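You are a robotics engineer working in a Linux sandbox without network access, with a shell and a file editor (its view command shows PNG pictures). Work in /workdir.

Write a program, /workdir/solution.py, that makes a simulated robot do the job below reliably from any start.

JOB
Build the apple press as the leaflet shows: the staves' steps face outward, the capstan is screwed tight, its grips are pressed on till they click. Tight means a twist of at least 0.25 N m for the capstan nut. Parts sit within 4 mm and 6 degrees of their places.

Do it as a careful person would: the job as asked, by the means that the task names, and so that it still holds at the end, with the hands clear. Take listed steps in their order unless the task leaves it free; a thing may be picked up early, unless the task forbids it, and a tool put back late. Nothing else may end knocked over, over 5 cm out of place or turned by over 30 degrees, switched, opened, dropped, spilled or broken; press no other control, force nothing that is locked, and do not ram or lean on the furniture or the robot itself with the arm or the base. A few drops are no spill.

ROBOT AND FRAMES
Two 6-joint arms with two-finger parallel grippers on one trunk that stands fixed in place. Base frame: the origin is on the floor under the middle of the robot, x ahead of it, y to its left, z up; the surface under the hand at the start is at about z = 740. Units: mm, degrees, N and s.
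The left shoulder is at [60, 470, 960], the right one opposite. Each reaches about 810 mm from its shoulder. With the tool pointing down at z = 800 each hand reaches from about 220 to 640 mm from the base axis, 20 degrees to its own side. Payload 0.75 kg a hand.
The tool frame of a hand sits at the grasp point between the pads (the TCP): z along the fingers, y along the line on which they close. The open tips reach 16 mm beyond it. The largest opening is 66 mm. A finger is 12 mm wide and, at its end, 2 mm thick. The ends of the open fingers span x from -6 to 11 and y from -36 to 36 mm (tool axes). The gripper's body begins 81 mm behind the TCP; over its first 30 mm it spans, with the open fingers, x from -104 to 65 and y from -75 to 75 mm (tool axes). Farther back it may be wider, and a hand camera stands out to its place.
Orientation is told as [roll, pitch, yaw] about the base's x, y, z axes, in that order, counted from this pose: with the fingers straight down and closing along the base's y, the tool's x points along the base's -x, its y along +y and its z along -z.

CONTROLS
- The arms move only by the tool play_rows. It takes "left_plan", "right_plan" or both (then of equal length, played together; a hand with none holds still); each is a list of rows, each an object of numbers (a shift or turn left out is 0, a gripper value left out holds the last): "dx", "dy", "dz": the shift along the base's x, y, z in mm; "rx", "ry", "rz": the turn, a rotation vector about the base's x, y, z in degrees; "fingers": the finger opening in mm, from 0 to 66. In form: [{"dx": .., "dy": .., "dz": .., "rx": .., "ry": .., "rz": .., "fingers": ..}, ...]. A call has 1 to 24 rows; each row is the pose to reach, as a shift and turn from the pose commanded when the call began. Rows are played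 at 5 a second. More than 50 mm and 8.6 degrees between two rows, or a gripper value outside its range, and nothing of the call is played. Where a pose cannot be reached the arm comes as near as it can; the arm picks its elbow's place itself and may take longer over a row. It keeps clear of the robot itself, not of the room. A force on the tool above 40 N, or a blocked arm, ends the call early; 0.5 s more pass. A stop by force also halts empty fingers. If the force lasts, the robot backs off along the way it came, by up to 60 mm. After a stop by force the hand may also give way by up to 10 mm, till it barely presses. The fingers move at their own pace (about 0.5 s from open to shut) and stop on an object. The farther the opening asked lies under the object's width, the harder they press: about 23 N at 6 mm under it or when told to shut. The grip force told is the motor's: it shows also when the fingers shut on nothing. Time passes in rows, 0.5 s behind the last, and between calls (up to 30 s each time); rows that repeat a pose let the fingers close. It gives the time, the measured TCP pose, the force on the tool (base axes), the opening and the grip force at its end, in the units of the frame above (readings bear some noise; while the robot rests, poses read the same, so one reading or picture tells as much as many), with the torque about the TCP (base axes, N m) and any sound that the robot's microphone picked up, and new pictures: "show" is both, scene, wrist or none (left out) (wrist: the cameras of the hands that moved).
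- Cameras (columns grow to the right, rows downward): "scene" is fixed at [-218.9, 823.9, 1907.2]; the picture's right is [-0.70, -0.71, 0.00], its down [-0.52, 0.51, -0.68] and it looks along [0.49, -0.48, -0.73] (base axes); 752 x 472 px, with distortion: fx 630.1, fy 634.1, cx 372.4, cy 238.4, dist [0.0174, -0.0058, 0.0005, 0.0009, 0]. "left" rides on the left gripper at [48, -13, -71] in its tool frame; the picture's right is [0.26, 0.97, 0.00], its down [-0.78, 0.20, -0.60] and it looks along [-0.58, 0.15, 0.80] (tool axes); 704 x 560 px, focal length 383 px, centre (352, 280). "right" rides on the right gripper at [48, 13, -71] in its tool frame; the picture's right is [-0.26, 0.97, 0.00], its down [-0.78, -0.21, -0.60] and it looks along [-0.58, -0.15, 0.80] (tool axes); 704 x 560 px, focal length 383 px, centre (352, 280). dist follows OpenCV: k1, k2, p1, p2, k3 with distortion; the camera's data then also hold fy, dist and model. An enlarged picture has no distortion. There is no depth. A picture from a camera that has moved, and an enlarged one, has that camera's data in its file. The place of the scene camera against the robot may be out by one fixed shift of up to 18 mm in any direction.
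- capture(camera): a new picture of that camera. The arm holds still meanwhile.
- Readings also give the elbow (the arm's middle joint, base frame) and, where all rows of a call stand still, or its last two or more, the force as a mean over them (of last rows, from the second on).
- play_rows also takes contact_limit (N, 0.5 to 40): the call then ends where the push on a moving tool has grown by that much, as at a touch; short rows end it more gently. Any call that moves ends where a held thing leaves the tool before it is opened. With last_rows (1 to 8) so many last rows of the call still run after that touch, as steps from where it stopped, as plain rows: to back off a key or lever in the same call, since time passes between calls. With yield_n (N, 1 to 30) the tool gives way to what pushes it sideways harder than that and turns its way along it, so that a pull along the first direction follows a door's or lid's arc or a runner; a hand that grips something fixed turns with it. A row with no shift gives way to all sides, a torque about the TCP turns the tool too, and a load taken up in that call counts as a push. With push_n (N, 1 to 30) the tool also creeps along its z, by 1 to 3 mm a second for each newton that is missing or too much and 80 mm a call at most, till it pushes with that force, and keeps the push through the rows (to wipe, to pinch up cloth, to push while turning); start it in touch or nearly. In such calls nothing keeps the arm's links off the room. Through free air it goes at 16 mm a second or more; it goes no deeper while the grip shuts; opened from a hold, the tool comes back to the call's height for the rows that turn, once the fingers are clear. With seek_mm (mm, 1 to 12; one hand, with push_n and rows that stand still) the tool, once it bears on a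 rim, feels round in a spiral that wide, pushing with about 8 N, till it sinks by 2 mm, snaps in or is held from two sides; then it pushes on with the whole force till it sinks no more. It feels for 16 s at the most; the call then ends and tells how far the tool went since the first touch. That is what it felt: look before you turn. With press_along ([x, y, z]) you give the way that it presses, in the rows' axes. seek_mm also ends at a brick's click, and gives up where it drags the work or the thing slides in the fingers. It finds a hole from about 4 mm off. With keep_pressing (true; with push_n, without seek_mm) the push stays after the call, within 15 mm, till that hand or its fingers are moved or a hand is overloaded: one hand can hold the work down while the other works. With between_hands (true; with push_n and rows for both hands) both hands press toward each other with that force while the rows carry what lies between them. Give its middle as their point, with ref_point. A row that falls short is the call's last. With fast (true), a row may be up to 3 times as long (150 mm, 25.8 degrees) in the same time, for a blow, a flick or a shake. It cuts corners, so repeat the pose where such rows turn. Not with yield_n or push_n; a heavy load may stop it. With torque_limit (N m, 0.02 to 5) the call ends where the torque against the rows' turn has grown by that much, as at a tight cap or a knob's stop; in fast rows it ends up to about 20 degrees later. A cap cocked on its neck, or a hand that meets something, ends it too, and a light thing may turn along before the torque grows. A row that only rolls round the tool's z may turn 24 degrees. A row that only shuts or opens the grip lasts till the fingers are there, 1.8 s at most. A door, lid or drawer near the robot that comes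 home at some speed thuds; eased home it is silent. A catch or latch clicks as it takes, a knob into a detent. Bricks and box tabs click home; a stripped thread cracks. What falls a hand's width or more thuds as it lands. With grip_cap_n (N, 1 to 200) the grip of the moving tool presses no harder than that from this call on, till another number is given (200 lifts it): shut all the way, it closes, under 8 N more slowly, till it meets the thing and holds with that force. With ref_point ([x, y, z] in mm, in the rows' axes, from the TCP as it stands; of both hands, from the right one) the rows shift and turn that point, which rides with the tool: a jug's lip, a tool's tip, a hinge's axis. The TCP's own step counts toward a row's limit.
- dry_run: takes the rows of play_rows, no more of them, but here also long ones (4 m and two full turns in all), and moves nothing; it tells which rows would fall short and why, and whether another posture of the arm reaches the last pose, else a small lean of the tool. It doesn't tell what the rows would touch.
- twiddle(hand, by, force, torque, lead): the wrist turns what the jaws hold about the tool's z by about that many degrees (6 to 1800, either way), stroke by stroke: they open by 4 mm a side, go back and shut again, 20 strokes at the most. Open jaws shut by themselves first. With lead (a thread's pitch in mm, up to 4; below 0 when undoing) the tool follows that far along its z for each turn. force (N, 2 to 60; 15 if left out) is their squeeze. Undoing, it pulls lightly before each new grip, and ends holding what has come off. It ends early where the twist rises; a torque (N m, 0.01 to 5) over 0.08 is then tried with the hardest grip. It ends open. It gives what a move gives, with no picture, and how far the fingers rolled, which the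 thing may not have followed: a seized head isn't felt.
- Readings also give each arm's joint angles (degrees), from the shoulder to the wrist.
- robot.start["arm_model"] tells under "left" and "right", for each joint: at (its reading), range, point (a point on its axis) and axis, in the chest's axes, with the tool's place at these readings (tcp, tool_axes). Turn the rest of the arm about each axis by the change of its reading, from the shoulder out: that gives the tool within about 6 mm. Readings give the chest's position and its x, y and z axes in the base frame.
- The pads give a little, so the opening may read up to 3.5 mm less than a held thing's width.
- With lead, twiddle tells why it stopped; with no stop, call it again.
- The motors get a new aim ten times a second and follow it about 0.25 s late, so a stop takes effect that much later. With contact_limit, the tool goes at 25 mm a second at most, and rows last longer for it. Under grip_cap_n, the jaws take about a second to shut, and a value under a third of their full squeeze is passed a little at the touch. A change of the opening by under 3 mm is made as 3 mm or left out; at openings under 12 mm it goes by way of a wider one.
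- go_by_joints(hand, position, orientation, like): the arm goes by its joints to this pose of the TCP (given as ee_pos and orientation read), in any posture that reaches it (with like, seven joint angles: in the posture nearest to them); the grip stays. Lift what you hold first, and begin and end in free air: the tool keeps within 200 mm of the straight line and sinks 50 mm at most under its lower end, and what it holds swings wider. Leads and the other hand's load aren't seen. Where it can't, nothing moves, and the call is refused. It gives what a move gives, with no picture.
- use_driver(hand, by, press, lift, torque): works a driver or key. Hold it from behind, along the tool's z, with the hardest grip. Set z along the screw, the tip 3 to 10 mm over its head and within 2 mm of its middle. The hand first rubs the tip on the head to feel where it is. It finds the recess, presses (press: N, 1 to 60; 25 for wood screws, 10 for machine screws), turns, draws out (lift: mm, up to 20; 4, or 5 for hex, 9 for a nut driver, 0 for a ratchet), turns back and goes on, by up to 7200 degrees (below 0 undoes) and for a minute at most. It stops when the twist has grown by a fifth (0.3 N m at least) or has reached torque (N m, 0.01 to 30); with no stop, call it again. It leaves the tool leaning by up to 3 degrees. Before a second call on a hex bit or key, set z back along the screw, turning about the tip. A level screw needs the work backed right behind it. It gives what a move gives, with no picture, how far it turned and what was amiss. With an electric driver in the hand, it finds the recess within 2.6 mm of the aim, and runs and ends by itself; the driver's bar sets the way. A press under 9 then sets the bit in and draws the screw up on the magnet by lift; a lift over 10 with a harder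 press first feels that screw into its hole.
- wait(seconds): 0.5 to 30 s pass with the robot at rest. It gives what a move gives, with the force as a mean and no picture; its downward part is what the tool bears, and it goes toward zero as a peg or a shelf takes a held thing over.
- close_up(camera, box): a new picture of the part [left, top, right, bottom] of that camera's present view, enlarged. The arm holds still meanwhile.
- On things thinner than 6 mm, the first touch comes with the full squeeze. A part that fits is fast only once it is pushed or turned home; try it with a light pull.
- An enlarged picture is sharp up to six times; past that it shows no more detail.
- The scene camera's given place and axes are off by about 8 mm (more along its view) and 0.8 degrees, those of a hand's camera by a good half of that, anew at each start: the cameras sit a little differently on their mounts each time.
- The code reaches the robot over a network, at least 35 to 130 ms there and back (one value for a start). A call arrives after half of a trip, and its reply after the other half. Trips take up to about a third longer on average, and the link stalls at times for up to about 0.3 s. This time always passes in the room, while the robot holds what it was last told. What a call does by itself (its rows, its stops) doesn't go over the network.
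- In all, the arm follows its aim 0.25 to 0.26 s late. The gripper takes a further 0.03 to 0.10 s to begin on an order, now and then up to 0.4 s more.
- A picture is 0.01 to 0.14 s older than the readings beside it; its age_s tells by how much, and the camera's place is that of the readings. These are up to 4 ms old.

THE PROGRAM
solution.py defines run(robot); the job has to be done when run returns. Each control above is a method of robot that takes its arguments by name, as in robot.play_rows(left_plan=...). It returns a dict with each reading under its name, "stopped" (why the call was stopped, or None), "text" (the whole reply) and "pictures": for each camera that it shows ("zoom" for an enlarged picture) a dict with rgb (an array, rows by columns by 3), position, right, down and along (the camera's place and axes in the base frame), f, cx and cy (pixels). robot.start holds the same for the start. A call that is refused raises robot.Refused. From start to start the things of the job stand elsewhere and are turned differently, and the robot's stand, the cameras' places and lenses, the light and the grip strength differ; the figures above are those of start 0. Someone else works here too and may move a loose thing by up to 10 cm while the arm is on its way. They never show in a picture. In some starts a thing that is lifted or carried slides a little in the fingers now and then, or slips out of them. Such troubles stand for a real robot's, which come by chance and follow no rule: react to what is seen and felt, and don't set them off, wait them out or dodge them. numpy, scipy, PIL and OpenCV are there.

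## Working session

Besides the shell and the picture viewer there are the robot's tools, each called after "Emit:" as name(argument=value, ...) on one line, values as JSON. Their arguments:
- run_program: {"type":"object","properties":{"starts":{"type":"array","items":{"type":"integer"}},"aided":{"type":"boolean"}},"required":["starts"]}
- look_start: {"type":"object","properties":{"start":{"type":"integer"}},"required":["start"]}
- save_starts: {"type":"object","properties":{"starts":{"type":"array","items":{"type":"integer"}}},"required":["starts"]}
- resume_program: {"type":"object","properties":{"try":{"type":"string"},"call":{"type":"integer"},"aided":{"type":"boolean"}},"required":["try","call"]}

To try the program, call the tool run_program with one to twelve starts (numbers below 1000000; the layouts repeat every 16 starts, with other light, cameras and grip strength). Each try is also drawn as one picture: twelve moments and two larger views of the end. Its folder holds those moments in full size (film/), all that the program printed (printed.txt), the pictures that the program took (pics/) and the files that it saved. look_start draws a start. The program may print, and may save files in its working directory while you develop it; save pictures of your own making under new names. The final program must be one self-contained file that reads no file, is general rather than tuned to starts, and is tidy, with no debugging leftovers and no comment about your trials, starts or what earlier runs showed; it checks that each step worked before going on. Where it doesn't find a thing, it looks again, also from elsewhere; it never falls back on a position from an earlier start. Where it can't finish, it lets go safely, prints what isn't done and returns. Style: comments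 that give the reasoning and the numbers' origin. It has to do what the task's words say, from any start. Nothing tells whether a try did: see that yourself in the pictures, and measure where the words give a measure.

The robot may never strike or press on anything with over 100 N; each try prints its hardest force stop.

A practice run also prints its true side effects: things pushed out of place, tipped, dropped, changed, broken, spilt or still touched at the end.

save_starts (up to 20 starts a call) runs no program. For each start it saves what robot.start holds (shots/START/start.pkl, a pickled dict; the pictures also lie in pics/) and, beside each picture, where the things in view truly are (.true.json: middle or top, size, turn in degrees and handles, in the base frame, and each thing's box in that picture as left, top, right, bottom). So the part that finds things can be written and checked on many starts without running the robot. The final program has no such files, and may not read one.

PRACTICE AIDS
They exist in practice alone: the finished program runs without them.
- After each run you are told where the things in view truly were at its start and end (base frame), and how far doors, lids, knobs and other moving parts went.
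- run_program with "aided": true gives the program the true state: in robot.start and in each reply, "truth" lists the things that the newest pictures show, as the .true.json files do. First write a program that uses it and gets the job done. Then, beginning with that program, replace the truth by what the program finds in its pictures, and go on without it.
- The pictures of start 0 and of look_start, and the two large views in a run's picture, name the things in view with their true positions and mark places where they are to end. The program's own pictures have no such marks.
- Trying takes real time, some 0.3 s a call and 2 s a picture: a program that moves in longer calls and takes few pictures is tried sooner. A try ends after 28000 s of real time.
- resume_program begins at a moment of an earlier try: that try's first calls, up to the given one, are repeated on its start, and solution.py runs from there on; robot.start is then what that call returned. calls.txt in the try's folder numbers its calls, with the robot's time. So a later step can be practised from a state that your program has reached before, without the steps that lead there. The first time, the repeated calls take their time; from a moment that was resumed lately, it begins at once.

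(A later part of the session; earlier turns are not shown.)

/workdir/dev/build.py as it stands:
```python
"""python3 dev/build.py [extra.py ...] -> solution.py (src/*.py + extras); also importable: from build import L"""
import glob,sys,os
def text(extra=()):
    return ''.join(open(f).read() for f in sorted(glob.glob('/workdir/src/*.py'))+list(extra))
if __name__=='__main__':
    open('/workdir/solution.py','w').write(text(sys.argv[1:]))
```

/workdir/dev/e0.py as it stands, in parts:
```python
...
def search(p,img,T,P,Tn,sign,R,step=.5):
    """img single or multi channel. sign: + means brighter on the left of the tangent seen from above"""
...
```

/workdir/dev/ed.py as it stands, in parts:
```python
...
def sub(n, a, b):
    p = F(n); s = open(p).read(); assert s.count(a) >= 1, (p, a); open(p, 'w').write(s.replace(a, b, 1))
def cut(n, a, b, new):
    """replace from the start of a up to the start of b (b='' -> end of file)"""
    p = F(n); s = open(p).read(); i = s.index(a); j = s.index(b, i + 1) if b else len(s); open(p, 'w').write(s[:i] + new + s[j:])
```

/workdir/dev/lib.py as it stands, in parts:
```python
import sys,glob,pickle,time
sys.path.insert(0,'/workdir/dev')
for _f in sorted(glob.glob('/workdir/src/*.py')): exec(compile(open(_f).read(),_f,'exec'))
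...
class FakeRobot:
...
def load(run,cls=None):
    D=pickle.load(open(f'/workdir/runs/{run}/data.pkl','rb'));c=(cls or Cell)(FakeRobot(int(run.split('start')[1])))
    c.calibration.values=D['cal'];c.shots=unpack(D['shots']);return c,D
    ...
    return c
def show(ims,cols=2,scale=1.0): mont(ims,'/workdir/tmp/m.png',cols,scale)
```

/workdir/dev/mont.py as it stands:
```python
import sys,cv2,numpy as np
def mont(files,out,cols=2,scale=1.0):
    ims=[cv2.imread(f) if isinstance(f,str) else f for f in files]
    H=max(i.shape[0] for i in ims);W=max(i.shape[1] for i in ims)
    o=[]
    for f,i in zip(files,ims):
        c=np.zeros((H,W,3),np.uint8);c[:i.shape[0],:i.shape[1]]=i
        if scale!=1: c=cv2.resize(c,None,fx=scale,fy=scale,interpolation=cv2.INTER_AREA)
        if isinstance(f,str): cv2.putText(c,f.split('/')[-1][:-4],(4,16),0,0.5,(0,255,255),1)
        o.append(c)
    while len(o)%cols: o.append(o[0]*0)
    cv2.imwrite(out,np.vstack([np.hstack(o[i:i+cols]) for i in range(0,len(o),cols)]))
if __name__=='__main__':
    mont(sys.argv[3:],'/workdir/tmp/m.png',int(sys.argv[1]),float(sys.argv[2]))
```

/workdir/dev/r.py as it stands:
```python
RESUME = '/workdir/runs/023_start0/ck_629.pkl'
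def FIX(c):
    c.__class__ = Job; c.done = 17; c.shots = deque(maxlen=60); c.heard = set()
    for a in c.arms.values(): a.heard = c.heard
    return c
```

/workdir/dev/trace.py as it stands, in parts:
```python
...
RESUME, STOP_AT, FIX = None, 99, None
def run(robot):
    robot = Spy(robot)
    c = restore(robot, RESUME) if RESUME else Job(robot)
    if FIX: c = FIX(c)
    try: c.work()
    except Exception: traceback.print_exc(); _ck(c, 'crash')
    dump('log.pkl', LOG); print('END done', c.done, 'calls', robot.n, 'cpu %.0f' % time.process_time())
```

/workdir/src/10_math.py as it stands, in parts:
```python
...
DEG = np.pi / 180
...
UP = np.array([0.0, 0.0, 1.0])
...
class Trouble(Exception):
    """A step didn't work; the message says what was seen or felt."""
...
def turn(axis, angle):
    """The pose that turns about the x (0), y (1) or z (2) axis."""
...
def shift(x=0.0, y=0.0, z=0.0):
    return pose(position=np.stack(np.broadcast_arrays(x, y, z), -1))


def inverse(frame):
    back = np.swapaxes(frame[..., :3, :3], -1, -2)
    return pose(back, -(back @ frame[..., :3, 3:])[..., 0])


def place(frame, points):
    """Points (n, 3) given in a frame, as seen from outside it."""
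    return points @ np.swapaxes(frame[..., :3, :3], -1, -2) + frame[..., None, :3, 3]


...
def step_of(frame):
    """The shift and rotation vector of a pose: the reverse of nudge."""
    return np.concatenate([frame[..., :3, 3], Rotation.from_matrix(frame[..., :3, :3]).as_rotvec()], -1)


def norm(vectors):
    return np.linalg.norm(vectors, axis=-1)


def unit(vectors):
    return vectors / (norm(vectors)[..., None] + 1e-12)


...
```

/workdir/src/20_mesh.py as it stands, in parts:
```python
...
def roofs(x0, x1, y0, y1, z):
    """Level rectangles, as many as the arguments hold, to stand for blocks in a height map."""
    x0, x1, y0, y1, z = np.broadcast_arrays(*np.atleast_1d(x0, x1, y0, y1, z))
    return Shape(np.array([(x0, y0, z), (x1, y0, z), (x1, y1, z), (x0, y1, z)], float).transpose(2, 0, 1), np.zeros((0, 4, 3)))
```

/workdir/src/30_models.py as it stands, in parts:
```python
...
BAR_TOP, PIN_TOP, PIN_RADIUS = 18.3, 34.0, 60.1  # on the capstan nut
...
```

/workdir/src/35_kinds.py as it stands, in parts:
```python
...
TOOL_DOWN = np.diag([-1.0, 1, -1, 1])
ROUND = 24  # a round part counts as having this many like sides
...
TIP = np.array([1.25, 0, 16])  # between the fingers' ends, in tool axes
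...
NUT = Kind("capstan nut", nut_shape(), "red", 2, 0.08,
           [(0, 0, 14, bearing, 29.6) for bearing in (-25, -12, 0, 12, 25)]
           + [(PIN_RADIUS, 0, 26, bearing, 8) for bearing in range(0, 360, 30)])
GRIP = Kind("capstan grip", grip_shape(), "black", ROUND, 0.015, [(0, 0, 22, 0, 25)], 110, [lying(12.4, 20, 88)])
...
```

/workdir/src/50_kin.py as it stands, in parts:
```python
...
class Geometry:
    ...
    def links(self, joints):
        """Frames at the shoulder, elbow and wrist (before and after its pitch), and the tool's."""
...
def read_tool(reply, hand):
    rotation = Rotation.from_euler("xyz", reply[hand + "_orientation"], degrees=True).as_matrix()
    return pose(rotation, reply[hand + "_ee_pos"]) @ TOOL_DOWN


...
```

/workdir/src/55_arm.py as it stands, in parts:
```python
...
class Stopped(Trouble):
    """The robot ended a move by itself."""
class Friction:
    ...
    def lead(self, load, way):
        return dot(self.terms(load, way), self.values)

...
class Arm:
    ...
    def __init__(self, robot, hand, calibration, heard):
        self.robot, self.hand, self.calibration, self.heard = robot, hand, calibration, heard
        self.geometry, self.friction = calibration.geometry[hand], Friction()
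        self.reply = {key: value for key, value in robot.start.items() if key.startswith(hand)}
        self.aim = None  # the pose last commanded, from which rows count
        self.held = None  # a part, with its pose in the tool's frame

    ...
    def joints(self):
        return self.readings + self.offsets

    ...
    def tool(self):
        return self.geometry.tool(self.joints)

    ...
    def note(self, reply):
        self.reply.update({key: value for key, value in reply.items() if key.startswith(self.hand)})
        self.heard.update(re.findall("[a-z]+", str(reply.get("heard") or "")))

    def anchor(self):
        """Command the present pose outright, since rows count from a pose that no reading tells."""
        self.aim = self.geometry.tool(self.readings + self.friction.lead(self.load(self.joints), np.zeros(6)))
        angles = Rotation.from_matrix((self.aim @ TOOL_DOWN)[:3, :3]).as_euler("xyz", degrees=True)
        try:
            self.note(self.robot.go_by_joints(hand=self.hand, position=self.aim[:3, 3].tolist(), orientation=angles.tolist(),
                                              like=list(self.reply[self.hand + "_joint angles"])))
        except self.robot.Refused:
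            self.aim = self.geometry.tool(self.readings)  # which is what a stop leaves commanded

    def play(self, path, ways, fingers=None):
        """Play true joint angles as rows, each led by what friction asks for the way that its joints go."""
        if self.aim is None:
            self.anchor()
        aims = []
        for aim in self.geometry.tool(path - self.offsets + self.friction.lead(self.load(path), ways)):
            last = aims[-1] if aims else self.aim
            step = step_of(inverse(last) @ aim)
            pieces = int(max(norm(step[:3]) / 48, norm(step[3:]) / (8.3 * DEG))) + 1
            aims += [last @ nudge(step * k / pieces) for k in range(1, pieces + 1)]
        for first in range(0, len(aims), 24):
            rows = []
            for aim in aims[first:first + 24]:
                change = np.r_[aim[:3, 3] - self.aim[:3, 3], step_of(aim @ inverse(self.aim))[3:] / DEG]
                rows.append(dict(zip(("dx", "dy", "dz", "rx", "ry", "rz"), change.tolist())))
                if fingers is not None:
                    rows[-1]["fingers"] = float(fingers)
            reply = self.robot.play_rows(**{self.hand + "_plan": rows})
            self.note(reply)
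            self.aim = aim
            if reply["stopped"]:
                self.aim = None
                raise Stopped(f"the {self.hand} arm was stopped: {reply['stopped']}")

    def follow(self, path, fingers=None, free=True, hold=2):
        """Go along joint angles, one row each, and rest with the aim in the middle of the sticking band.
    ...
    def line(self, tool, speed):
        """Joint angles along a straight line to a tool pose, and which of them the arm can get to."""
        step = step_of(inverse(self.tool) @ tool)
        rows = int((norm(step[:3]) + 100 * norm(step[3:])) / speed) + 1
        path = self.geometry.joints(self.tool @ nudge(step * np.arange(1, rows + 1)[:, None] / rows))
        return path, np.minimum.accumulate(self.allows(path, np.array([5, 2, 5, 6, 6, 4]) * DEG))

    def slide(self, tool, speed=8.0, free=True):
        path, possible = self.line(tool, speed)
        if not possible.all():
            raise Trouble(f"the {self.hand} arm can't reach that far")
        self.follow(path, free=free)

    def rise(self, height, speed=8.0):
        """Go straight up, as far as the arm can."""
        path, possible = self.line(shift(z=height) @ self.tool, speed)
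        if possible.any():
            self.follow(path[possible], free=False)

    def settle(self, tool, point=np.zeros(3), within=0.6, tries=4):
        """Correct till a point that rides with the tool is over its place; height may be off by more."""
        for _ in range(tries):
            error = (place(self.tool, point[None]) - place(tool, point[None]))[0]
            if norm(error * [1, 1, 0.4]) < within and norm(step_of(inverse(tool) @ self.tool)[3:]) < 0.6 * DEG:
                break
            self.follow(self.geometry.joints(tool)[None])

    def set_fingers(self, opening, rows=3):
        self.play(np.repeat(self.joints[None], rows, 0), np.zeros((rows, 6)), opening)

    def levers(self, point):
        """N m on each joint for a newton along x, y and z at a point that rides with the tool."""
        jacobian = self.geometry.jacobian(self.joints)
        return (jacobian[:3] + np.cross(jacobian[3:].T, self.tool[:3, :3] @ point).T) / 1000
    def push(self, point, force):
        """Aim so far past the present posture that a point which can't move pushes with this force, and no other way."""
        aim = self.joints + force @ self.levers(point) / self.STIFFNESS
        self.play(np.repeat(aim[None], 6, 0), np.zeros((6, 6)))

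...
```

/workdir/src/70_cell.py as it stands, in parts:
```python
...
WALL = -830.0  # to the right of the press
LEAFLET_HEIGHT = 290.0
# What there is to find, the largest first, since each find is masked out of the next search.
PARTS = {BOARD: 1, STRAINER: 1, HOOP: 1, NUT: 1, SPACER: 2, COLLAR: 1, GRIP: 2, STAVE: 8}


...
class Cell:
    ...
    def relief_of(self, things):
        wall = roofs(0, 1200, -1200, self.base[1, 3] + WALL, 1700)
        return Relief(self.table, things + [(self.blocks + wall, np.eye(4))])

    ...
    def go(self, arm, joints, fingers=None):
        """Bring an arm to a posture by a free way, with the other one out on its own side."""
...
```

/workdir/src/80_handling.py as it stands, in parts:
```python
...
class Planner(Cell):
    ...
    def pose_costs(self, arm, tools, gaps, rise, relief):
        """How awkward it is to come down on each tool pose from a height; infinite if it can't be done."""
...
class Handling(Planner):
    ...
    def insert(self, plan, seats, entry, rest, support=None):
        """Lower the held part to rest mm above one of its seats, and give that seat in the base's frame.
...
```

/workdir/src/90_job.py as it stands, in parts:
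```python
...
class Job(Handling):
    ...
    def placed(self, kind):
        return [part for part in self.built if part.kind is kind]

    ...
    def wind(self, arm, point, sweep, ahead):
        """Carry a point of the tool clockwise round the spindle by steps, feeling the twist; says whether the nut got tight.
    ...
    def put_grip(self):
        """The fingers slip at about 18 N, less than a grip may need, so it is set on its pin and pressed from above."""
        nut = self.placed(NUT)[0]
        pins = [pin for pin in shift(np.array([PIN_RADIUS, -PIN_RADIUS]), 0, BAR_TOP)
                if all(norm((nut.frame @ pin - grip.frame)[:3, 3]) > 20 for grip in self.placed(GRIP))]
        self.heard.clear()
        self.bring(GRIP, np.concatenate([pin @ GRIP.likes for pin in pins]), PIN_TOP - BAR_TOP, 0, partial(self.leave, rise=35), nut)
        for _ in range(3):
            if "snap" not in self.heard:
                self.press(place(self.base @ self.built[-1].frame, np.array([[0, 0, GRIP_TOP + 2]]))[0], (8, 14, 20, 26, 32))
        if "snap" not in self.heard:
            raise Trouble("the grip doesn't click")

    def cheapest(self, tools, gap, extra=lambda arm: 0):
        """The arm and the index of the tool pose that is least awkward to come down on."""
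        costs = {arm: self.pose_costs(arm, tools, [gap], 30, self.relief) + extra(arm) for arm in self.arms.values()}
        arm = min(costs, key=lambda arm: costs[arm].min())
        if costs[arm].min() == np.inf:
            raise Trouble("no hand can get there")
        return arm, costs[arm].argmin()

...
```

```bash
cd /workdir; cat > tmp/a.py <<'E'
import sys; sys.path.insert(0,'/workdir/dev')
from lib import *
D=pickle.load(open('/workdir/runs/033_start0/body.pkl','rb'))
c=Job(FakeRobot(0))
print(Counter(re.search(r'\(row (\d+): ([^;]*)',t)[2] if 'short' in t else t for _,_,t in D))
import matplotlib; matplotlib.use('Agg'); import matplotlib.pyplot as plt
fig,ax=plt.subplots(2,2,figsize=(14,12)); ax=ax.ravel()
for h,qs,t in D:
    m=re.search(r'\(row (\d+): ([^;]*)',t); g=c.arms[h].geometry
    if m and 'body' not in m[2]: continue
    k=int(m[1])-1 if m else 23
    T=g.tool(qs[k]); W=g.links(qs[k])[2]; col='r' if m else 'g'
    ax[0].plot(T[0,3],T[1,3],col+('o' if h=='left' else 'x')); ax[1].plot(T[0,3],T[2,3],col+'.')
    P=place(T,c.bodies[h].palm); p=P[P[:,0].argmin()]
    ax[2].plot(p[0],p[1],col+('o' if h=='left' else 'x')); ax[3].plot(p[0],p[2],col+'.')
plt.savefig('/workdir/tmp/m.png',dpi=70)
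E
python3 tmp/a.py
```

```text
Counter({"the arm would meet the robot's body": 170, 'every row is in reach': 91, 'joint 6 at its end (1 is at the shoulder)': 29, 'joint 4 at its end (1 is at the shoulder)': 9, "the arm can't take that pose from this posture": 1})Traceback (most recent call last):
  File "/workdir/tmp/a.py", line 6, in <module>
    import matplotlib; matplotlib.use('Agg'); import matplotlib.pyplot as plt
    ^^^^^^^^^^^^^^^^^
ModuleNotFoundError: No module named 'matplotlib'
```

```bash
cd /workdir; cat >> dev/lib.py <<'E'
class Plot:
    def __init__(s,x0,x1,y0,y1,size=480,title=''):
        s.b=(x0,x1,y0,y1);s.n=size;s.im=np.full((size,size,3),255,np.uint8)
        def ticks(a,b):
            st=10**np.floor(np.log10((b-a)/4)); st*=5 if (b-a)/st>20 else 2 if (b-a)/st>10 else 1
            return np.arange(np.ceil(a/st)*st,b,st)
        for x in ticks(x0,x1): cv2.line(s.im,s.px(x,y0),s.px(x,y1),(220,)*3); cv2.putText(s.im,'%g'%x,(s.px(x,y0)[0],size-4),0,.33,(0,0,0))
        for y in ticks(y0,y1): cv2.line(s.im,s.px(x0,y),s.px(x1,y),(220,)*3); cv2.putText(s.im,'%g'%y,(2,s.px(x0,y)[1]),0,.33,(0,0,0))
        cv2.putText(s.im,title,(40,14),0,.45,(0,0,0))
    def px(s,x,y): return (int((x-s.b[0])/(s.b[1]-s.b[0])*s.n),int((s.b[3]-y)/(s.b[3]-s.b[2])*s.n))
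    def dot(s,x,y,col=(0,0,0),r=2): cv2.circle(s.im,s.px(x,y),r,col,-1,cv2.LINE_AA)
E
cat > tmp/a.py <<'E'
import sys; sys.path.insert(0,'/workdir/dev')
from lib import *
D=pickle.load(open('/workdir/runs/033_start0/body.pkl','rb'))
c=Job(FakeRobot(0))
ax=[Plot(50,420,-500,500,title='tcp xy'),Plot(50,420,740,1200,title='tcp xz'),Plot(0,420,-500,500,title='palm xy'),Plot(0,420,740,1200,title='palm xz')]
for h,qs,t in D:
    m=re.search(r'\(row (\d+): ([^;]*)',t); g=c.arms[h].geometry
    if m and 'body' not in m[2]: continue
    k=int(m[1])-1 if m else 23
    T=g.tool(qs[k]); W=g.links(qs[k])[2]; col=(0,0,255) if m else (0,160,0)
    ax[0].dot(T[0,3],T[1,3],col); ax[1].dot(T[0,3],T[2,3],col)
    P=place(T,c.bodies[h].palm); p=P[P[:,0].argmin()]
    ax[2].dot(p[0],p[1],col); ax[3].dot(p[0],p[2],col)
show([a.im for a in ax])
E
python3 tmp/a.py
```

```text
(no output)
```

View /workdir/tmp/m.png

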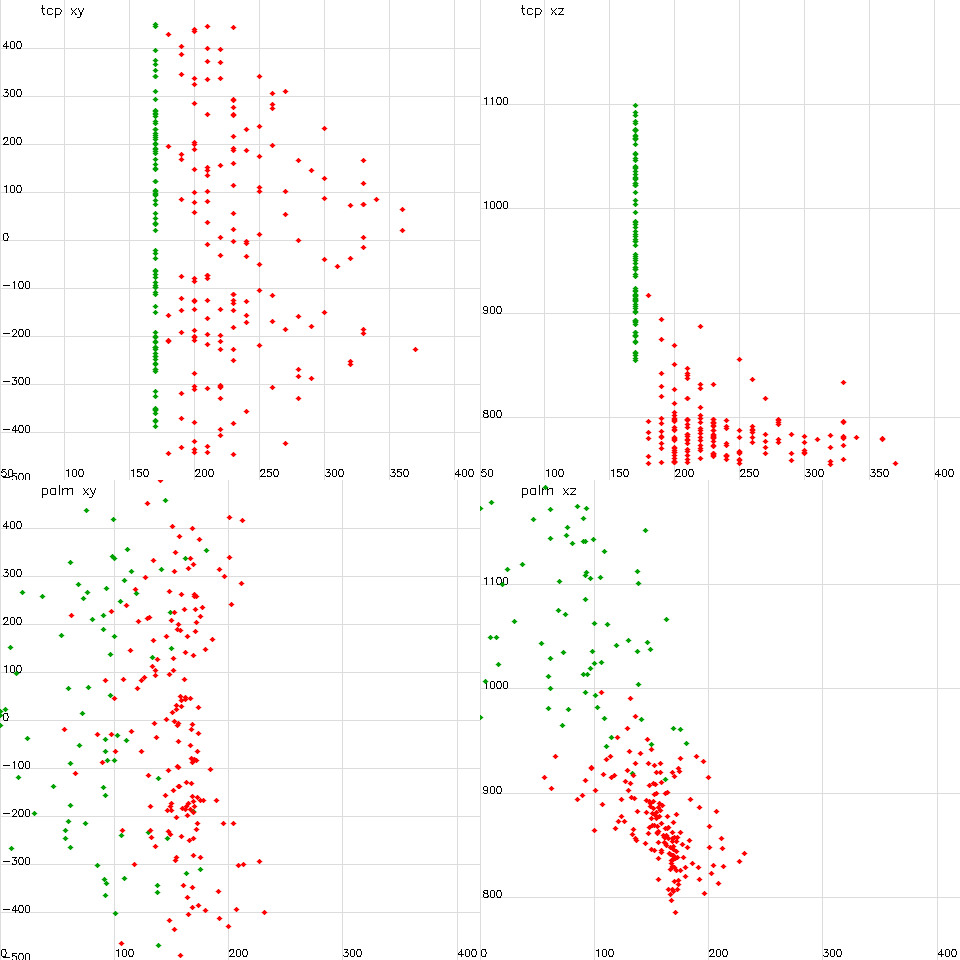

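```bash
cd /workdir; cat > tmp/a.py <<'E'
import sys; sys.path.insert(0,'/workdir/dev')
from lib import *
D=pickle.load(open('/workdir/runs/033_start0/body.pkl','rb'))
c=Job(FakeRobot(0))
S=[]
for h,qs,t in D:
    m=re.search(r'\(row (\d+): ([^;]*)',t); g=c.arms[h].geometry; b=c.bodies[h]
    if m and 'body' not in m[2]: continue
    k=int(m[1])-1 if m else 23
    T=g.tool(qs[k]); W=g.links(qs[k])[2]
    P=np.r_[place(T,b.palm),place(T,b.fingers+np.sign(b.fingers[:,1:2])*[0,33,0])]
    S.append((bool(m),P,T,h,qs[k]))
def dist(P,X,Z):
    a,b=P[:,0]-X,P[:,2]-Z
    return np.where((a>0)|(b>0),np.hypot(np.maximum(a,0),np.maximum(b,0)),np.maximum(a,b))
best=[]
for X in range(100,200,10):
  for Z in range(780,900,10):
    d=np.array([dist(P,X,Z).min() for f,P,T,h,q in S if f and abs(T[1,3])<250]); best.append((d.std(),X,Z,d.mean(),d.max()))
print(np.array(sorted(best)[:8]))
_,X,Z,_,_=min(best)
ax=[Plot(-500,500,-30,120,title='d vs y'),Plot(-220,30,-30,120,title='d vs tool z'),Plot(-120,120,-30,120,title='d vs tool x'),Plot(-120,120,-30,120,title='d vs tool y')]
for f,P,T,h,q in S:
    d=dist(P,X,Z); p=P[d.argmin()]; col=(0,0,255) if f else (0,160,0); l=place(inverse(T),p[None])[0]
    ax[0].dot(p[1],d.min(),col); ax[1].dot(l[2],d.min(),col); ax[2].dot(l[0],d.min(),col); ax[3].dot(l[1],d.min(),col)
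show([a.im for a in ax])
E
python3 tmp/a.py
```

```text
[[  3.41 190.   860.   -20.6  -11.43]
 [  3.41 180.   850.   -10.6   -1.43]
 [  3.47 170.   840.    -0.56   8.68]
 [  3.89 180.   860.   -12.25  -4.79]
 [  3.89 190.   870.   -22.25 -14.79]
 [  3.89 170.   850.    -2.25   5.21]
 [  3.93 150.   830.    19.11  28.4 ]
 [  3.93 160.   830.    10.16  21.78]]
```

View /workdir/tmp/m.png

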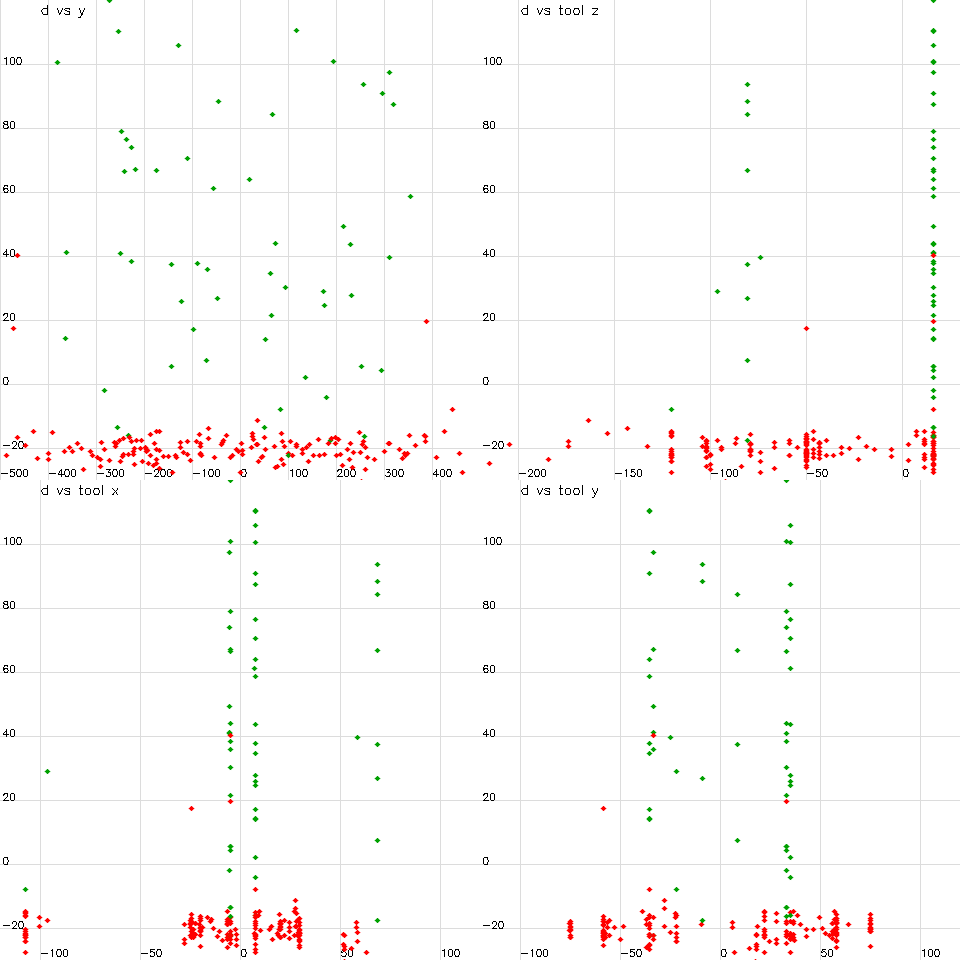

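```bash
cd /workdir; cat dev/ed.py; cat src/20_mesh.py | sed -n 1,200p | grep -n "def roofs" -A10; cat src/30_models.py | sed -n 1,70p
```

```text
import glob
def F(n): return glob.glob('/workdir/src/%s*.py' % n)[0] if n[0].isdigit() else '/workdir/dev/' + n
def sub(n, a, b):
    p = F(n); s = open(p).read(); assert s.count(a) >= 1, (p, a); open(p, 'w').write(s.replace(a, b, 1))
def cut(n, a, b, new):
    """replace from the start of a up to the start of b (b='' -> end of file)"""
    p = F(n); s = open(p).read(); i = s.index(a); j = s.index(b, i + 1) if b else len(s); open(p, 'w').write(s[:i] + new + s[j:])
110:def roofs(x0, x1, y0, y1, z):
111-    """Level rectangles, as many as the arguments hold, to stand for blocks in a height map."""
112-    x0, x1, y0, y1, z = np.broadcast_arrays(*np.atleast_1d(x0, x1, y0, y1, z))
113-    return Shape(np.array([(x0, y0, z), (x1, y0, z), (x1, y1, z), (x0, y1, z)], float).transpose(2, 0, 1), np.zeros((0, 4, 3)))


# ---------------------------------------------------------------- the things of the job
# Sizes were measured by laying these shapes over enlarged pictures. Each part's origin
# is the middle of its underside as it sits in the finished press.

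BOWL_FLOOR = 52.0  # above the table
SPINDLE_TOP = 119.0  # this and the next above the bowl's floor
SLOT_TOP = 18.0
SLOT_RADIUS = 65.9
STAVE_STEP, STAVE_TOP = 89.0, 105.0
BAR_TOP, PIN_TOP, PIN_RADIUS = 18.3, 34.0, 60.1  # on the capstan nut
GRIP_TOP = 40.2


def disc(radius, height, bevel=0.8, bore=7.6):
    """Profile of a ring with bevelled outer edges."""
    return [(bore, 0), (radius - bevel, 0), (radius, bevel), (radius, height - bevel),
            (radius - bevel, height), (bore, height), (bore, 0)]


def base_shape():
    """The press base, from the floor of its bowl: a rim, two eight-sided walls with the slots between, the spindle."""
    def in_corner(points):
        bearing = wrap(np.arctan2(points[:, 1], points[:, 0]), 45 * DEG)
        return (abs(np.sin(bearing)) * norm(points[:, :2]) > 17) & (abs(norm(points[:, :2]) - 69) < 9)

    bowl = lathe([(0, -10), (98.6, -10), (98.6, 15), (97.6, 16), (91.6, 16), (91.6, 0), (0, 0)], 64, 12)
    outer = lathe([(77, 0), (77, SLOT_TOP), (73.6, SLOT_TOP), (71.8, 16), (71.8, 0)], 8, 7)
    inner = lathe([(60, 0), (60, 16), (58.4, SLOT_TOP), (55.8, SLOT_TOP), (55.8, 0)], 8, 7)
    spindle = lathe([(6.9, 0), (6.9, SPINDLE_TOP - 5), (5, SPINDLE_TOP), (0, SPINDLE_TOP)], 32, 7)
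    foot = box(60, 122, -12, 12, -BOWL_FLOOR, -40) + box(60, 97, -9, 9, -40, -10)
    spout = box(-136, -95, -7, 7, -37, -2)
    return ((bowl + outer + inner).without_edges(lambda points: in_corner(points) | (points[:, 2] < 14))
            + spindle + (foot.around(3) + spout).without_edges())


def rack_shape():
    """A plate with four grooves along y, and two tabs that bolt it down."""
    groove = box(6.6, 13.5, -73, 73, 6, 19).around(2)
    plate = box(-85, 85, -75, 75, 0, 6) + box(-13, 13, -101, 101, 0, 5).without_edges()
    return sum((groove.moved(shift(x)) for x in (-69, -23, 23, 69)), plate)


def stave_shape():
    """A stave; its step faces along x."""
    return stack([(-5.5, outside, -20, 20, height) for outside, height in
                  ((5.5, 0), (5.5, STAVE_STEP), (1.5, STAVE_STEP), (1.5, 101), (-1.5, STAVE_TOP))], 3.0)


def nut_shape():
    """The capstan nut; its bar lies along x."""
    pin = lathe([(4, BAR_TOP), (4, PIN_TOP - 0.8), (3.2, PIN_TOP), (0, PIN_TOP)], 24, 2.0).moved(shift(PIN_RADIUS))
    bar = box(10, 72.6, -8.1, 8.1, 10, BAR_TOP - 0.2).without_edges(lambda points: points[:, 0] < 16)
    return lathe(disc(14.8, 22, 0.5, 7.4)) + (bar + pin).around(2)


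def grip_shape():
    """A grip with its hole down and its tapered, closed end up."""
    return lathe([(0, 17), (4.2, 17), (4.2, 1.3), (5.5, 0), (11.3, 0), (12, 0.7), (11.9, 16.5), (12.8, 33),
                  (12, 35), (7, GRIP_TOP), (0, GRIP_TOP)], 32, 2.0)


def finger_shape():
    """The finger on the tool's +y side with the jaws shut, in tool axes."""
    return stack([(-19, 19, 8, 24, -81), (-20, 20, 7, 24, -66), (-25, 27, 5.5, 25, -59), (-24.5, 29.5, 4.5, 25, -50),
                  (-20, 19.5, 4, 21.5, -36), (-5, 7.5, 0, 2.3, 16)])


def palm_shape(hand):
```

```bash
cd /workdir; cat src/40_vision.py; sed -n 1,30p src/10_math.py; grep -n "^def \|^class " src/10_math.py src/20_mesh.py
```

```text
# ---------------------------------------------------------------- pictures

# Each paint's colour less the table's, which takes out the light and the camera's cast, and
# how widely it scatters: red over green, blue over green, brightness.
PAINTS = {"table": ((0, 0, -0.2), (0.06, 0.06, 0.45)),
          "steel": ((0.27, -0.25, 0.35), (0.07, 0.08, 0.4)),
          "iron": ((0.22, -0.15, -0.2), (0.055, 0.07, 0.4)),
          "black": ((0.33, -0.27, -1.35), (0.11, 0.11, 0.42)),
          "pale wood": ((0.51, -0.62, 0.05), (0.09, 0.11, 0.4)),
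          "dark wood": ((0.61, -0.6, -0.55), (0.12, 0.15, 0.5)),
          "any wood": ((0.56, -0.66, -0.5), (0.14, 0.17, 0.8)),
          "brass": ((0.52, -1.15, -0.1), (0.15, 0.24, 0.7)),
          "red": ((1.25, -0.38, -0.6), (0.24, 0.14, 0.6))}


class Picture:
    """A camera's picture, with the camera's pose and what else stood in its view."""

    DIRECTIONS = 12

    def __init__(self, data, frame, occluders=()):
        self.rgb, self.focal = data["rgb"], data["f"]
        # The given centre counts from the picture's corner, array indices from a pixel's middle.
        self.centre = np.array([data["cx"], data["cy"]]) - 0.5
        self.size = np.array(self.rgb.shape[1::-1])
        self.frame, self.occluders = frame, list(occluders)

    @cached_property
    def tone(self):
        """The root of the colour, in which grain is as strong in light as in shade."""
        return np.sqrt(cv2.GaussianBlur(self.rgb.astype(np.float32), (0, 0), 0.8) + 15) / 5

    @cached_property
    def colour(self):
        """Red over green, blue over green and brightness, all as logarithms; shade leaves the first two alone."""
        red, green, blue = cv2.split(np.log(cv2.GaussianBlur(self.rgb.astype(np.float32), (0, 0), 1.2) + 6))
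        return cv2.merge([red - green, blue - green, (red + green + blue) / 3])

    @cached_property
    def table_colour(self):
        """The table is the one blue thing in view."""
        colours = self.colour[::4, ::4].reshape(-1, 3)
        colours = colours[colours[:, 2] > 3.9]
        blueness = colours[:, 1] - colours[:, 0]
        return np.median(colours[blueness > np.quantile(blueness, 0.95) - 0.15], 0)

    def painted(self, paint, pixels):
        """How well the colour at these pixels suits a paint, from 0 to 1.

        Anything but the table's colour counts half for a part, since a glint hides any paint.
        """
        colour = sample(self.colour, pixels) - self.table_colour
        suits = {name: np.clip(2.8 - norm((colour - PAINTS[name][0]) / PAINTS[name][1]), 0, 1) for name in (paint, "table")}
        return suits[paint] if paint == "table" else np.maximum(suits[paint], 0.5 - 0.5 * suits["table"])

    def covered(self, things):
        """The same picture, with more things known to stand in it."""
        picture = copy.copy(self)
        picture.occluders = self.occluders + list(things)
        if "clear" in vars(self):
            picture.clear = self.clear & self.outside(things)
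        return picture

    @cached_property
    def clear(self):
        return self.outside(self.occluders)

    def outside(self, things):
        """A mask of the pixels that lie well clear of these things."""
        mask = np.ones(self.size[::-1], np.uint8)
        for shape, frame in things:
            local = place(inverse(self.frame) @ frame, shape.faces)
            facing = (dot(face_normals(local), local[:, 0]) < 0) & (local[..., 2].min(1) > 1)
            for face in self.pixels(local[facing]).clip(-2e4, 2e4).round().astype(np.int32):
                cv2.fillConvexPoly(mask, face, 0)
        return cv2.erode(mask, np.ones((7, 7), np.uint8), borderValue=0)

    @cached_property
    def slopes(self):
        """The steepest channel's slope per pixel, across and down."""
        across, down = (cv2.Sobel(self.tone, -1, *order, scale=1 / 8) for order in ((1, 0), (0, 1)))
        best = np.argmax(across ** 2 + down ** 2, 2)[..., None]
        return [np.take_along_axis(slope, best, 2)[..., 0] for slope in (across, down)]

    @cached_property
    def faint(self):
        """The least slope that stands out of this picture's grain."""
        return max(0.008, 4 * float(np.quantile(np.hypot(*self.slopes)[::4, ::4], 0.3)))

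    @cached_property
    def edge_distance(self):
        """Quarter pixels to the nearest edge that brightens in each direction, then either way."""
        across, down = ((slope * 2e4).clip(-3e4, 3e4).astype(np.int16) for slope in self.slopes)
        edge = cv2.Canny(across, down, 2e4 * self.faint, 3.5e4 * self.faint, L2gradient=True) > 0
        heading = np.arctan2(down[edge], across[edge])
        maps = []
        for k in range(self.DIRECTIONS):
            empty = np.ones(edge.shape, np.uint8)
            empty[edge] = abs(wrap(heading - k * 2 * np.pi / self.DIRECTIONS)) > 24 * DEG
            maps.append((cv2.distanceTransform(empty, cv2.DIST_L2, 3).clip(0, 63) * 4).astype(np.uint8))
        return np.concatenate([maps, np.minimum(maps, np.roll(maps, self.DIRECTIONS // 2, 0))])

    def pixels(self, local):
        return self.centre + self.focal * local[..., :2] / np.maximum(local[..., 2:], 1)

    def project(self, points):
        return self.pixels(place(inverse(self.frame), points))

    def holds(self, pixels, margin=2):
        return ((pixels >= margin) & (pixels <= self.size - 1 - margin)).all(-1)

    def sees(self, points):
        seen = self.holds(self.project(points))
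        for shape, frame in self.occluders:
            back = inverse(frame)
            seen[seen] = ~shape.hides(place(back, self.frame[None, :3, 3])[0], place(back, points[seen]))
        return seen

    def ground(self, pixels, height):
        """Where the rays through these pixels meet a level plane."""
        rays = np.c_[(pixels - self.centre) / self.focal, np.ones(len(pixels))] @ self.frame[:3, :3].T
        return self.frame[:3, 3] + rays * (height - self.frame[2, 3]) / np.minimum(rays[:, 2:], -1e-3)


def sample(image, pixels):
    """An image's values at a two-dimensional array of pixels."""
    pixels = pixels.astype(np.float32)
    return cv2.remap(image, pixels[..., 0], pixels[..., 1], cv2.INTER_LINEAR, borderMode=cv2.BORDER_REPLICATE)


# ---------------------------------------------------------------- fitting a shape to pictures

class Outline:
    """The edge samples of a shape that a picture should show when the shape is at a pose."""

    def __init__(self, picture, shape, frame, lit_from_above=False):
        self.picture = picture
        eye = place(inverse(frame), picture.frame[None, :3, 3])[0]
        points, tangents, left, right = shape.edges.transpose(1, 0, 2)
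        toward = unit(eye - points)
        left_seen, right_seen = dot(left, toward) > 0, dot(right, toward) > 0
        convex = dot(np.cross(left, right), tangents) > 0
        contour = (left_seen != right_seen) & convex
        crease = left_seen & right_seen & convex & (dot(left, right) < 0.85)
        # Between faces of one paint the one that looks up more is the brighter, and an
        # upward face is brighter than the hollow behind it.
        lift = np.where(left_seen, left[:, 2], 0.3) - np.where(right_seen, right[:, 2], 0.3)
        sign = np.sign(lift) * (abs(lift) > 0.25) * lit_from_above
        if lit_from_above:
            crease &= abs(lift) > 0.6
        keep = (contour | crease) & (abs(dot(tangents, toward)) < 0.97)
        keep[keep] = picture.sees(place(frame, points[keep]))
        keep[keep] = ~shape.hides(eye, points[keep], 0.2)
        self.points, self.tangents, self.sign = points[keep], tangents[keep], sign[keep]
        self.contour = contour[keep]

    def project(self, frames, chosen=slice(None)):
        """Camera coordinates, pixels and the pixel direction to each edge's left."""
        to_camera = inverse(self.picture.frame) @ frames
        local = place(to_camera, self.points[chosen])
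        heading = self.tangents[chosen] @ np.swapaxes(to_camera[..., :3, :3], -1, -2)
        along = unit(heading[..., :2] * local[..., 2:] - local[..., :2] * heading[..., 2:])
        return local, self.picture.pixels(local), along[..., ::-1] * [1, -1]

    def rough_scores(self, frames, slack):
        """For many poses, the number of samples with a like edge within slack mm."""
        picture, stride = self.picture, len(self.points) // 140 + 1
        chosen = slice(RANDOM.integers(stride), None, stride)
        local, pixels, normals = self.project(frames, chosen)
        sign, count = self.sign[chosen], picture.DIRECTIONS
        heading = np.arctan2(normals[..., 1], normals[..., 0]) + np.pi * (sign < 0)
        layer = np.round(heading * count / (2 * np.pi)).astype(int) % count + count * (sign == 0)
        column, row = np.moveaxis(np.round(pixels.clip(0, picture.size - 1)).astype(int), -1, 0)
        reach = np.clip(slack * picture.focal / local[..., 2], 1.5, 60)
        near = np.maximum(1 - picture.edge_distance[layer, row, column] / 4 / reach, 0)
        return stride * np.where(picture.holds(pixels, 0), near, 0.3).sum(-1)

    def match(self, frame, slack):
        """Per sample: the gap in mm to the best edge within slack mm, its weight, and how a pose step closes it."""
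        picture = self.picture
        local, pixels, normals = self.project(frame)
        scale = picture.focal / local[:, 2]
        reach = np.clip(slack * scale, 1.8, 30)
        offsets = np.arange(-np.ceil(reach.max()) - 1.5, np.ceil(reach.max()) + 1.6, 0.5)
        line = pixels[:, None] + normals[:, None] * offsets[:, None]
        beside = normals[:, None, ::-1] * [1.3, -1.3]
        profile = sum(sample(picture.tone, line + k * beside) for k in (-1, 0, 1)) / 3
        change = profile[:, 2:] - profile[:, :-2]
        slope = np.where(self.sign[:, None] == 0, abs(change).max(2), (change * self.sign[:, None, None]).max(2))
        before, slope, after, offsets = slope[:, :-2], slope[:, 1:-1], slope[:, 2:], offsets[2:-2]
        strength = np.maximum(slope - picture.faint, 0)
        strength = strength / (strength + 2 * picture.faint) * ((slope >= before) & (slope > after))
        best = np.argmax(strength * np.maximum(1 - (offsets / (1.2 * reach[:, None])) ** 2, 0), 1)
        rows = np.arange(len(best))
        # In the tone a strong edge lies toward its dark side, so it is placed by the light itself.
        light = profile[rows[:, None], best[:, None] + np.arange(5), abs(change[rows, best + 1]).argmax(1)[:, None]] ** 3
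        (a, b, c), weight = abs(light[:, 2:] - light[:, :-2]).T, strength[rows, best]
        gap = offsets[best] + np.clip(0.25 * (a - c) / np.minimum(a - 2 * b + c, -0.05 * b - 1e-9), -0.9, 0.9)
        pull = np.c_[normals, -dot(normals, local[:, :2]) / local[:, 2]] @ picture.frame[:3, :3].T @ frame[:3, :3]
        weight = weight * (abs(gap) < 1.2 * reach) * picture.holds(pixels)
        return gap / scale, weight, np.c_[pull, np.cross(self.points, pull)], 1 / scale


class Fit:
    """A fitted pose, its covariance, and how many of the samples in view found their edge."""

    def __init__(self, frame, covariance, found, count):
        self.frame, self.covariance, self.found, self.count = frame, covariance, found, count
        self.share = found / max(count, 1)


def refine(shape, pictures, frame, guess, doubt, slacks=(1.5, 1.0, 0.6, 0.6), lit_from_above=False):
    """Gauss-Newton on the gaps between a shape's edges and the pictures', held to a guess by its doubt."""
    prior = np.linalg.inv(doubt)
    outlines = [Outline(picture, shape, frame, lit_from_above) for picture in pictures]
    outlines = [outline for outline in outlines if len(outline.points)]
    if not outlines:
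        return Fit(guess, doubt, 0, 0)
    for slack in slacks:
        gap, weight, pull, pixel = (np.concatenate(item) for item in zip(*(o.match(frame, slack) for o in outlines)))
        # An edge is placed to half a pixel, a model's edge to some 0.15 mm.
        noise = np.hypot(0.5 * pixel, 0.15)
        away, step = step_of(inverse(guess) @ frame), np.zeros(6)
        for _ in range(4):
            trust = weight / (1 + ((gap - pull @ step) / np.maximum(noise, slack / 3)) ** 2) ** 2
            # Neighbouring samples share their errors, so each counts as a quarter.
            weighted = pull.T * (trust / noise ** 2 / 4)
            information = weighted @ pull + prior
            step = np.linalg.solve(information, weighted @ gap - prior @ away)
        frame = frame @ nudge(step)
    found = (np.minimum(2 * weight, 1) * np.exp(-0.5 * ((gap - pull @ step) / (1.5 * noise)) ** 2)).sum()
    return Fit(frame, np.linalg.inv(information), found, len(gap))


def fit_shape(shape, pictures, guess, doubt, lit_from_above=False, tries=1200):
    """The pose that suits the pictures best, among those that the guess and its doubt allow.

    Poses drawn from the doubt are scored, and the best few bred with ever less spread and
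    slack; those that still differ are refined.
    """
    root = np.linalg.cholesky(doubt)
    sway = np.sqrt(np.trace(doubt[:3, :3]) + np.trace(doubt[3:, 3:]) * shape.radius ** 2 / 3)
    best, width = np.zeros((1, 6)), 1.2
    while sway * width > 0.8:
        draws = np.r_[best, best[RANDOM.integers(len(best), size=tries)] + width * RANDOM.normal(size=(tries, 6))]
        outlines = [Outline(picture, shape, guess @ nudge(root @ best[0]), lit_from_above) for picture in pictures]
        frames = guess @ nudge(draws @ root.T)
        scores = sum(outline.rough_scores(frames, max(1.0, sway * width / 2.5)) for outline in outlines)
        scores = scores * (1 - 0.002 * dot(draws, draws))
        best, width = distinct(draws[np.argsort(-scores)], width / 2, 24), width * 0.55
    fits = [refine(shape, pictures, guess @ nudge(root @ draw), guess, doubt, lit_from_above=lit_from_above)
            for draw in np.r_[distinct(best, 1.0 / sway, 4), np.zeros((1, 6))]]
    return max(fits, key=lambda fit: fit.found * np.sqrt(fit.share))


def distinct(ranked, apart, count):
    """The first few of ranked points that lie apart from each other."""
    chosen = []
    while len(ranked) and len(chosen) < count:
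        chosen.append(ranked[0])
        ranked = ranked[norm(ranked - ranked[0]) > apart]
    return np.array(chosen)
"""Builds the apple press with two soft arms.

The arms' readings are some degrees off, so each arm first calibrates itself on the
bolted-down press base. Parts are then found by colour and measured by fitting edge
models to pictures: on the table, again in the fingers, and once more in their place.
The base lies beyond the reach of an upright hand, so every grasp is planned, leaning
as far as reach demands and checked against a height map of the table.

Lengths are mm. Angles are radians unless written with DEG. Poses are 4x4 matrices.
"""
import copy
import re
from collections import Counter, deque
from functools import cached_property, partial

import cv2
import numpy as np
from scipy.optimize import least_squares
from scipy.sparse.csgraph import dijkstra
from scipy.spatial.transform import Rotation

DEG = np.pi / 180
HANDS = ("left", "right")
UP = np.array([0.0, 0.0, 1.0])
RANDOM = np.random.default_rng(0)


class Trouble(Exception):
    """A step didn't work; the message says what was seen or felt."""

src/10_math.py:28:class Trouble(Exception):
src/10_math.py:34:def pose(rotation=np.eye(3), position=(0, 0, 0)):
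src/10_math.py:42:def turn(axis, angle):
src/10_math.py:53:def shift(x=0.0, y=0.0, z=0.0):
src/10_math.py:57:def inverse(frame):
src/10_math.py:62:def place(frame, points):
src/10_math.py:67:def nudge(step):
src/10_math.py:73:def step_of(frame):
src/10_math.py:78:def norm(vectors):
src/10_math.py:82:def unit(vectors):
src/10_math.py:86:def dot(a, b):
src/10_math.py:90:def angle_between(a, b):
src/10_math.py:94:def wrap(angle, period=2 * np.pi):
src/10_math.py:98:def yaw_of(frame):
src/10_math.py:102:def spread(*sizes):
src/10_math.py:107:def respread(covariance, frame):
src/20_mesh.py:5:class Shape:
src/20_mesh.py:67:def face_normals(faces):
src/20_mesh.py:71:def loft(rings, spacing=4.0):
src/20_mesh.py:92:def lathe(profile, sides=32, spacing=4.0):
src/20_mesh.py:100:def stack(levels, spacing=4.0):
src/20_mesh.py:106:def box(x0, x1, y0, y1, z0, z1):
src/20_mesh.py:110:def roofs(x0, x1, y0, y1, z):
```

```bash
cd /workdir/dev; cat > /tmp/e.py <<'E'
from ed import *
sub('70','''LEAFLET_HEIGHT = 290.0
''','''LEAFLET_HEIGHT = 290.0
# The robot keeps its hands off its stand and its arms' feet, as dry runs show; 20 mm are added for the readings' errors.
STAND = roofs(0, [195, 230, 230], [-800, -590, 350], [800, -350, 590], [865, 900, 900])
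''')
sub('70','self.blocks + wall,','self.blocks + wall + STAND,')
sub('55','''        self.aim = None  # the pose last commanded, from which rows count
''','''        self.aim = read_tool(self.reply, hand)  # the pose last commanded, from which rows count
        self.anchored = False  # whether that pose is truly known
''')
cut('55','    def anchor(self):','    def play(','''    def anchor(self):
        """Command the present pose outright, since rows count from a pose that no reading tells."""
        aim = self.geometry.tool(self.readings + self.friction.lead(self.load(self.joints), np.zeros(6)))
        angles = Rotation.from_matrix((aim @ TOOL_DOWN)[:3, :3]).as_euler("xyz", degrees=True)
        with suppress(self.robot.Refused):  # then it is tried again before the next move
            self.note(self.robot.go_by_joints(hand=self.hand, position=aim[:3, 3].tolist(), orientation=angles.tolist(),
                                              like=list(self.reply[self.hand + "_joint angles"])))
            self.aim, self.anchored = aim, True

''')
sub('55','''        if self.aim is None:
            self.anchor()''','''        if not self.anchored:
            self.anchor()''')
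sub('55','''            if reply["stopped"]:
                self.aim = None
                raise Stopped(f"the {self.hand} arm was stopped: {reply['stopped']}")
''','''            if reply["stopped"] or "out of reach" in reply["text"]:
                self.aim, self.anchored = read_tool(reply, self.hand), False
                raise Stopped(f"the {self.hand} arm was stopped: {reply['stopped'] or 'out of reach'}")
''')
cut('55','    def settle(','    def set_fingers(','''    def settle(self, tool, point=np.zeros(3), within=0.6, tries=4):
        """Correct till a point that rides with the tool is over its place; height may be off by more."""
        def error():
            return norm((place(self.tool, point[None]) - place(tool, point[None]))[0] * [1, 1, 0.4])

        for _ in range(tries):
            if error() < within and norm(step_of(inverse(tool) @ self.tool)[3:]) < 0.6 * DEG:
                break
            self.follow(self.geometry.joints(tool)[None])
        if error() > within + 4:
            self.anchored = False
            raise Trouble(f"the {self.hand} hand stays {error():.0f} mm off its aim")

''')
sub('10','from functools','from contextlib import suppress\nfrom functools')
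sub('90','(8, 14, 20, 26, 32)','range(8, 45, 6)')
cut('90','    def cheapest(','def run(','''    def poise(self, spots, points, cost):
        """Bring a point of a shut hand to one of these spots, from above, in the least awkward way; gives the arm and the point.

        The point may depend on the hand's lean; the cost is a further one, per arm and spot.
        """
        leans = np.tile(np.arange(-70, 71, 10), ROUND) * DEG
        points = points(leans)
        tools = shift(*spots.T)[:, None] @ np.repeat(GRIP.likes, 15, 0) @ TOOL_DOWN @ turn(1, leans) @ shift(*-points.T)
        costs = {arm: self.pose_costs(arm, tools, [0], 30, self.relief) + abs(leans) + cost(arm)[:, None] for arm in self.arms.values()}
        arm = min(costs, key=lambda arm: costs[arm].min())
        if costs[arm].min() == np.inf:
            raise Trouble("no hand can get there")
        spot, way = np.unravel_index(costs[arm].argmin(), tools.shape[:2])
        self.go(arm, arm.geometry.joints(shift(z=30) @ tools[spot, way]), 0)
        arm.slide(tools[spot, way], 5)
        arm.settle(tools[spot, way], points[way], 1.0)
        return arm, points[way]

    def press(self, spot, forces):
        """Press straight down on a spot with the lower corner of a shut hand, harder and harder till something snaps."""
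        arm, corner = self.poise(spot[None] + 6 * UP, lambda leans: TIP - np.outer(np.sign(leans), [6, 0, 0]), lambda arm: np.zeros(1))
        with suppress(Stopped):
            arm.slide(shift(z=-9) @ arm.tool, 2, free=False)
            for force in forces:
                if "snap" not in self.heard:
                    arm.push(corner, -force * UP)
        arm.rise(30)

    def try_nut(self):
        """Pressing the grips on can ease the nut, so push one of them round till it is tight again."""
        frame = self.base @ self.placed(NUT)[0].frame
        spots = place(frame @ NUT.likes @ turn(2, 24 * DEG), np.array([[PIN_RADIUS, 0, BAR_TOP + 14]]))[:, 0]
        spokes = unit(spots - frame[:3, 3])
        # A push across the arm's reach is the one that is felt best.
        arm, _ = self.poise(spots, lambda leans: np.tile(TIP, (len(leans), 1)),
                            lambda arm: 1 - abs(spokes @ unit(frame[:3, 3] - arm.geometry.shoulder)))
        start = arm.tool
        tight = self.wind(arm, TIP, 35 * DEG, 8 * DEG)
        arm.slide(start, 4, free=False)
        arm.rise(40)
        if not tight:
            raise Trouble("the capstan nut doesn't get tight")


''')
sub('r.py',"a.heard = c.heard","a.heard = c.heard; a.anchored = a.aim is not None")
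sub('r.py',"023_start0/ck_629","031_start0/ck_0729")
sub('r.py',"c.done = 17","c.done = 19")
E
PYTHONPATH=. python3 /tmp/e.py; cd ..; cat >> dev/r.py <<'E'
_fix = FIX
def FIX(c):
    c = _fix(c); c.arms['right'].anchored = False; return c
E
python3 dev/build.py dev/hook.py dev/trace.py dev/r.py
```

```text
(no output)
```

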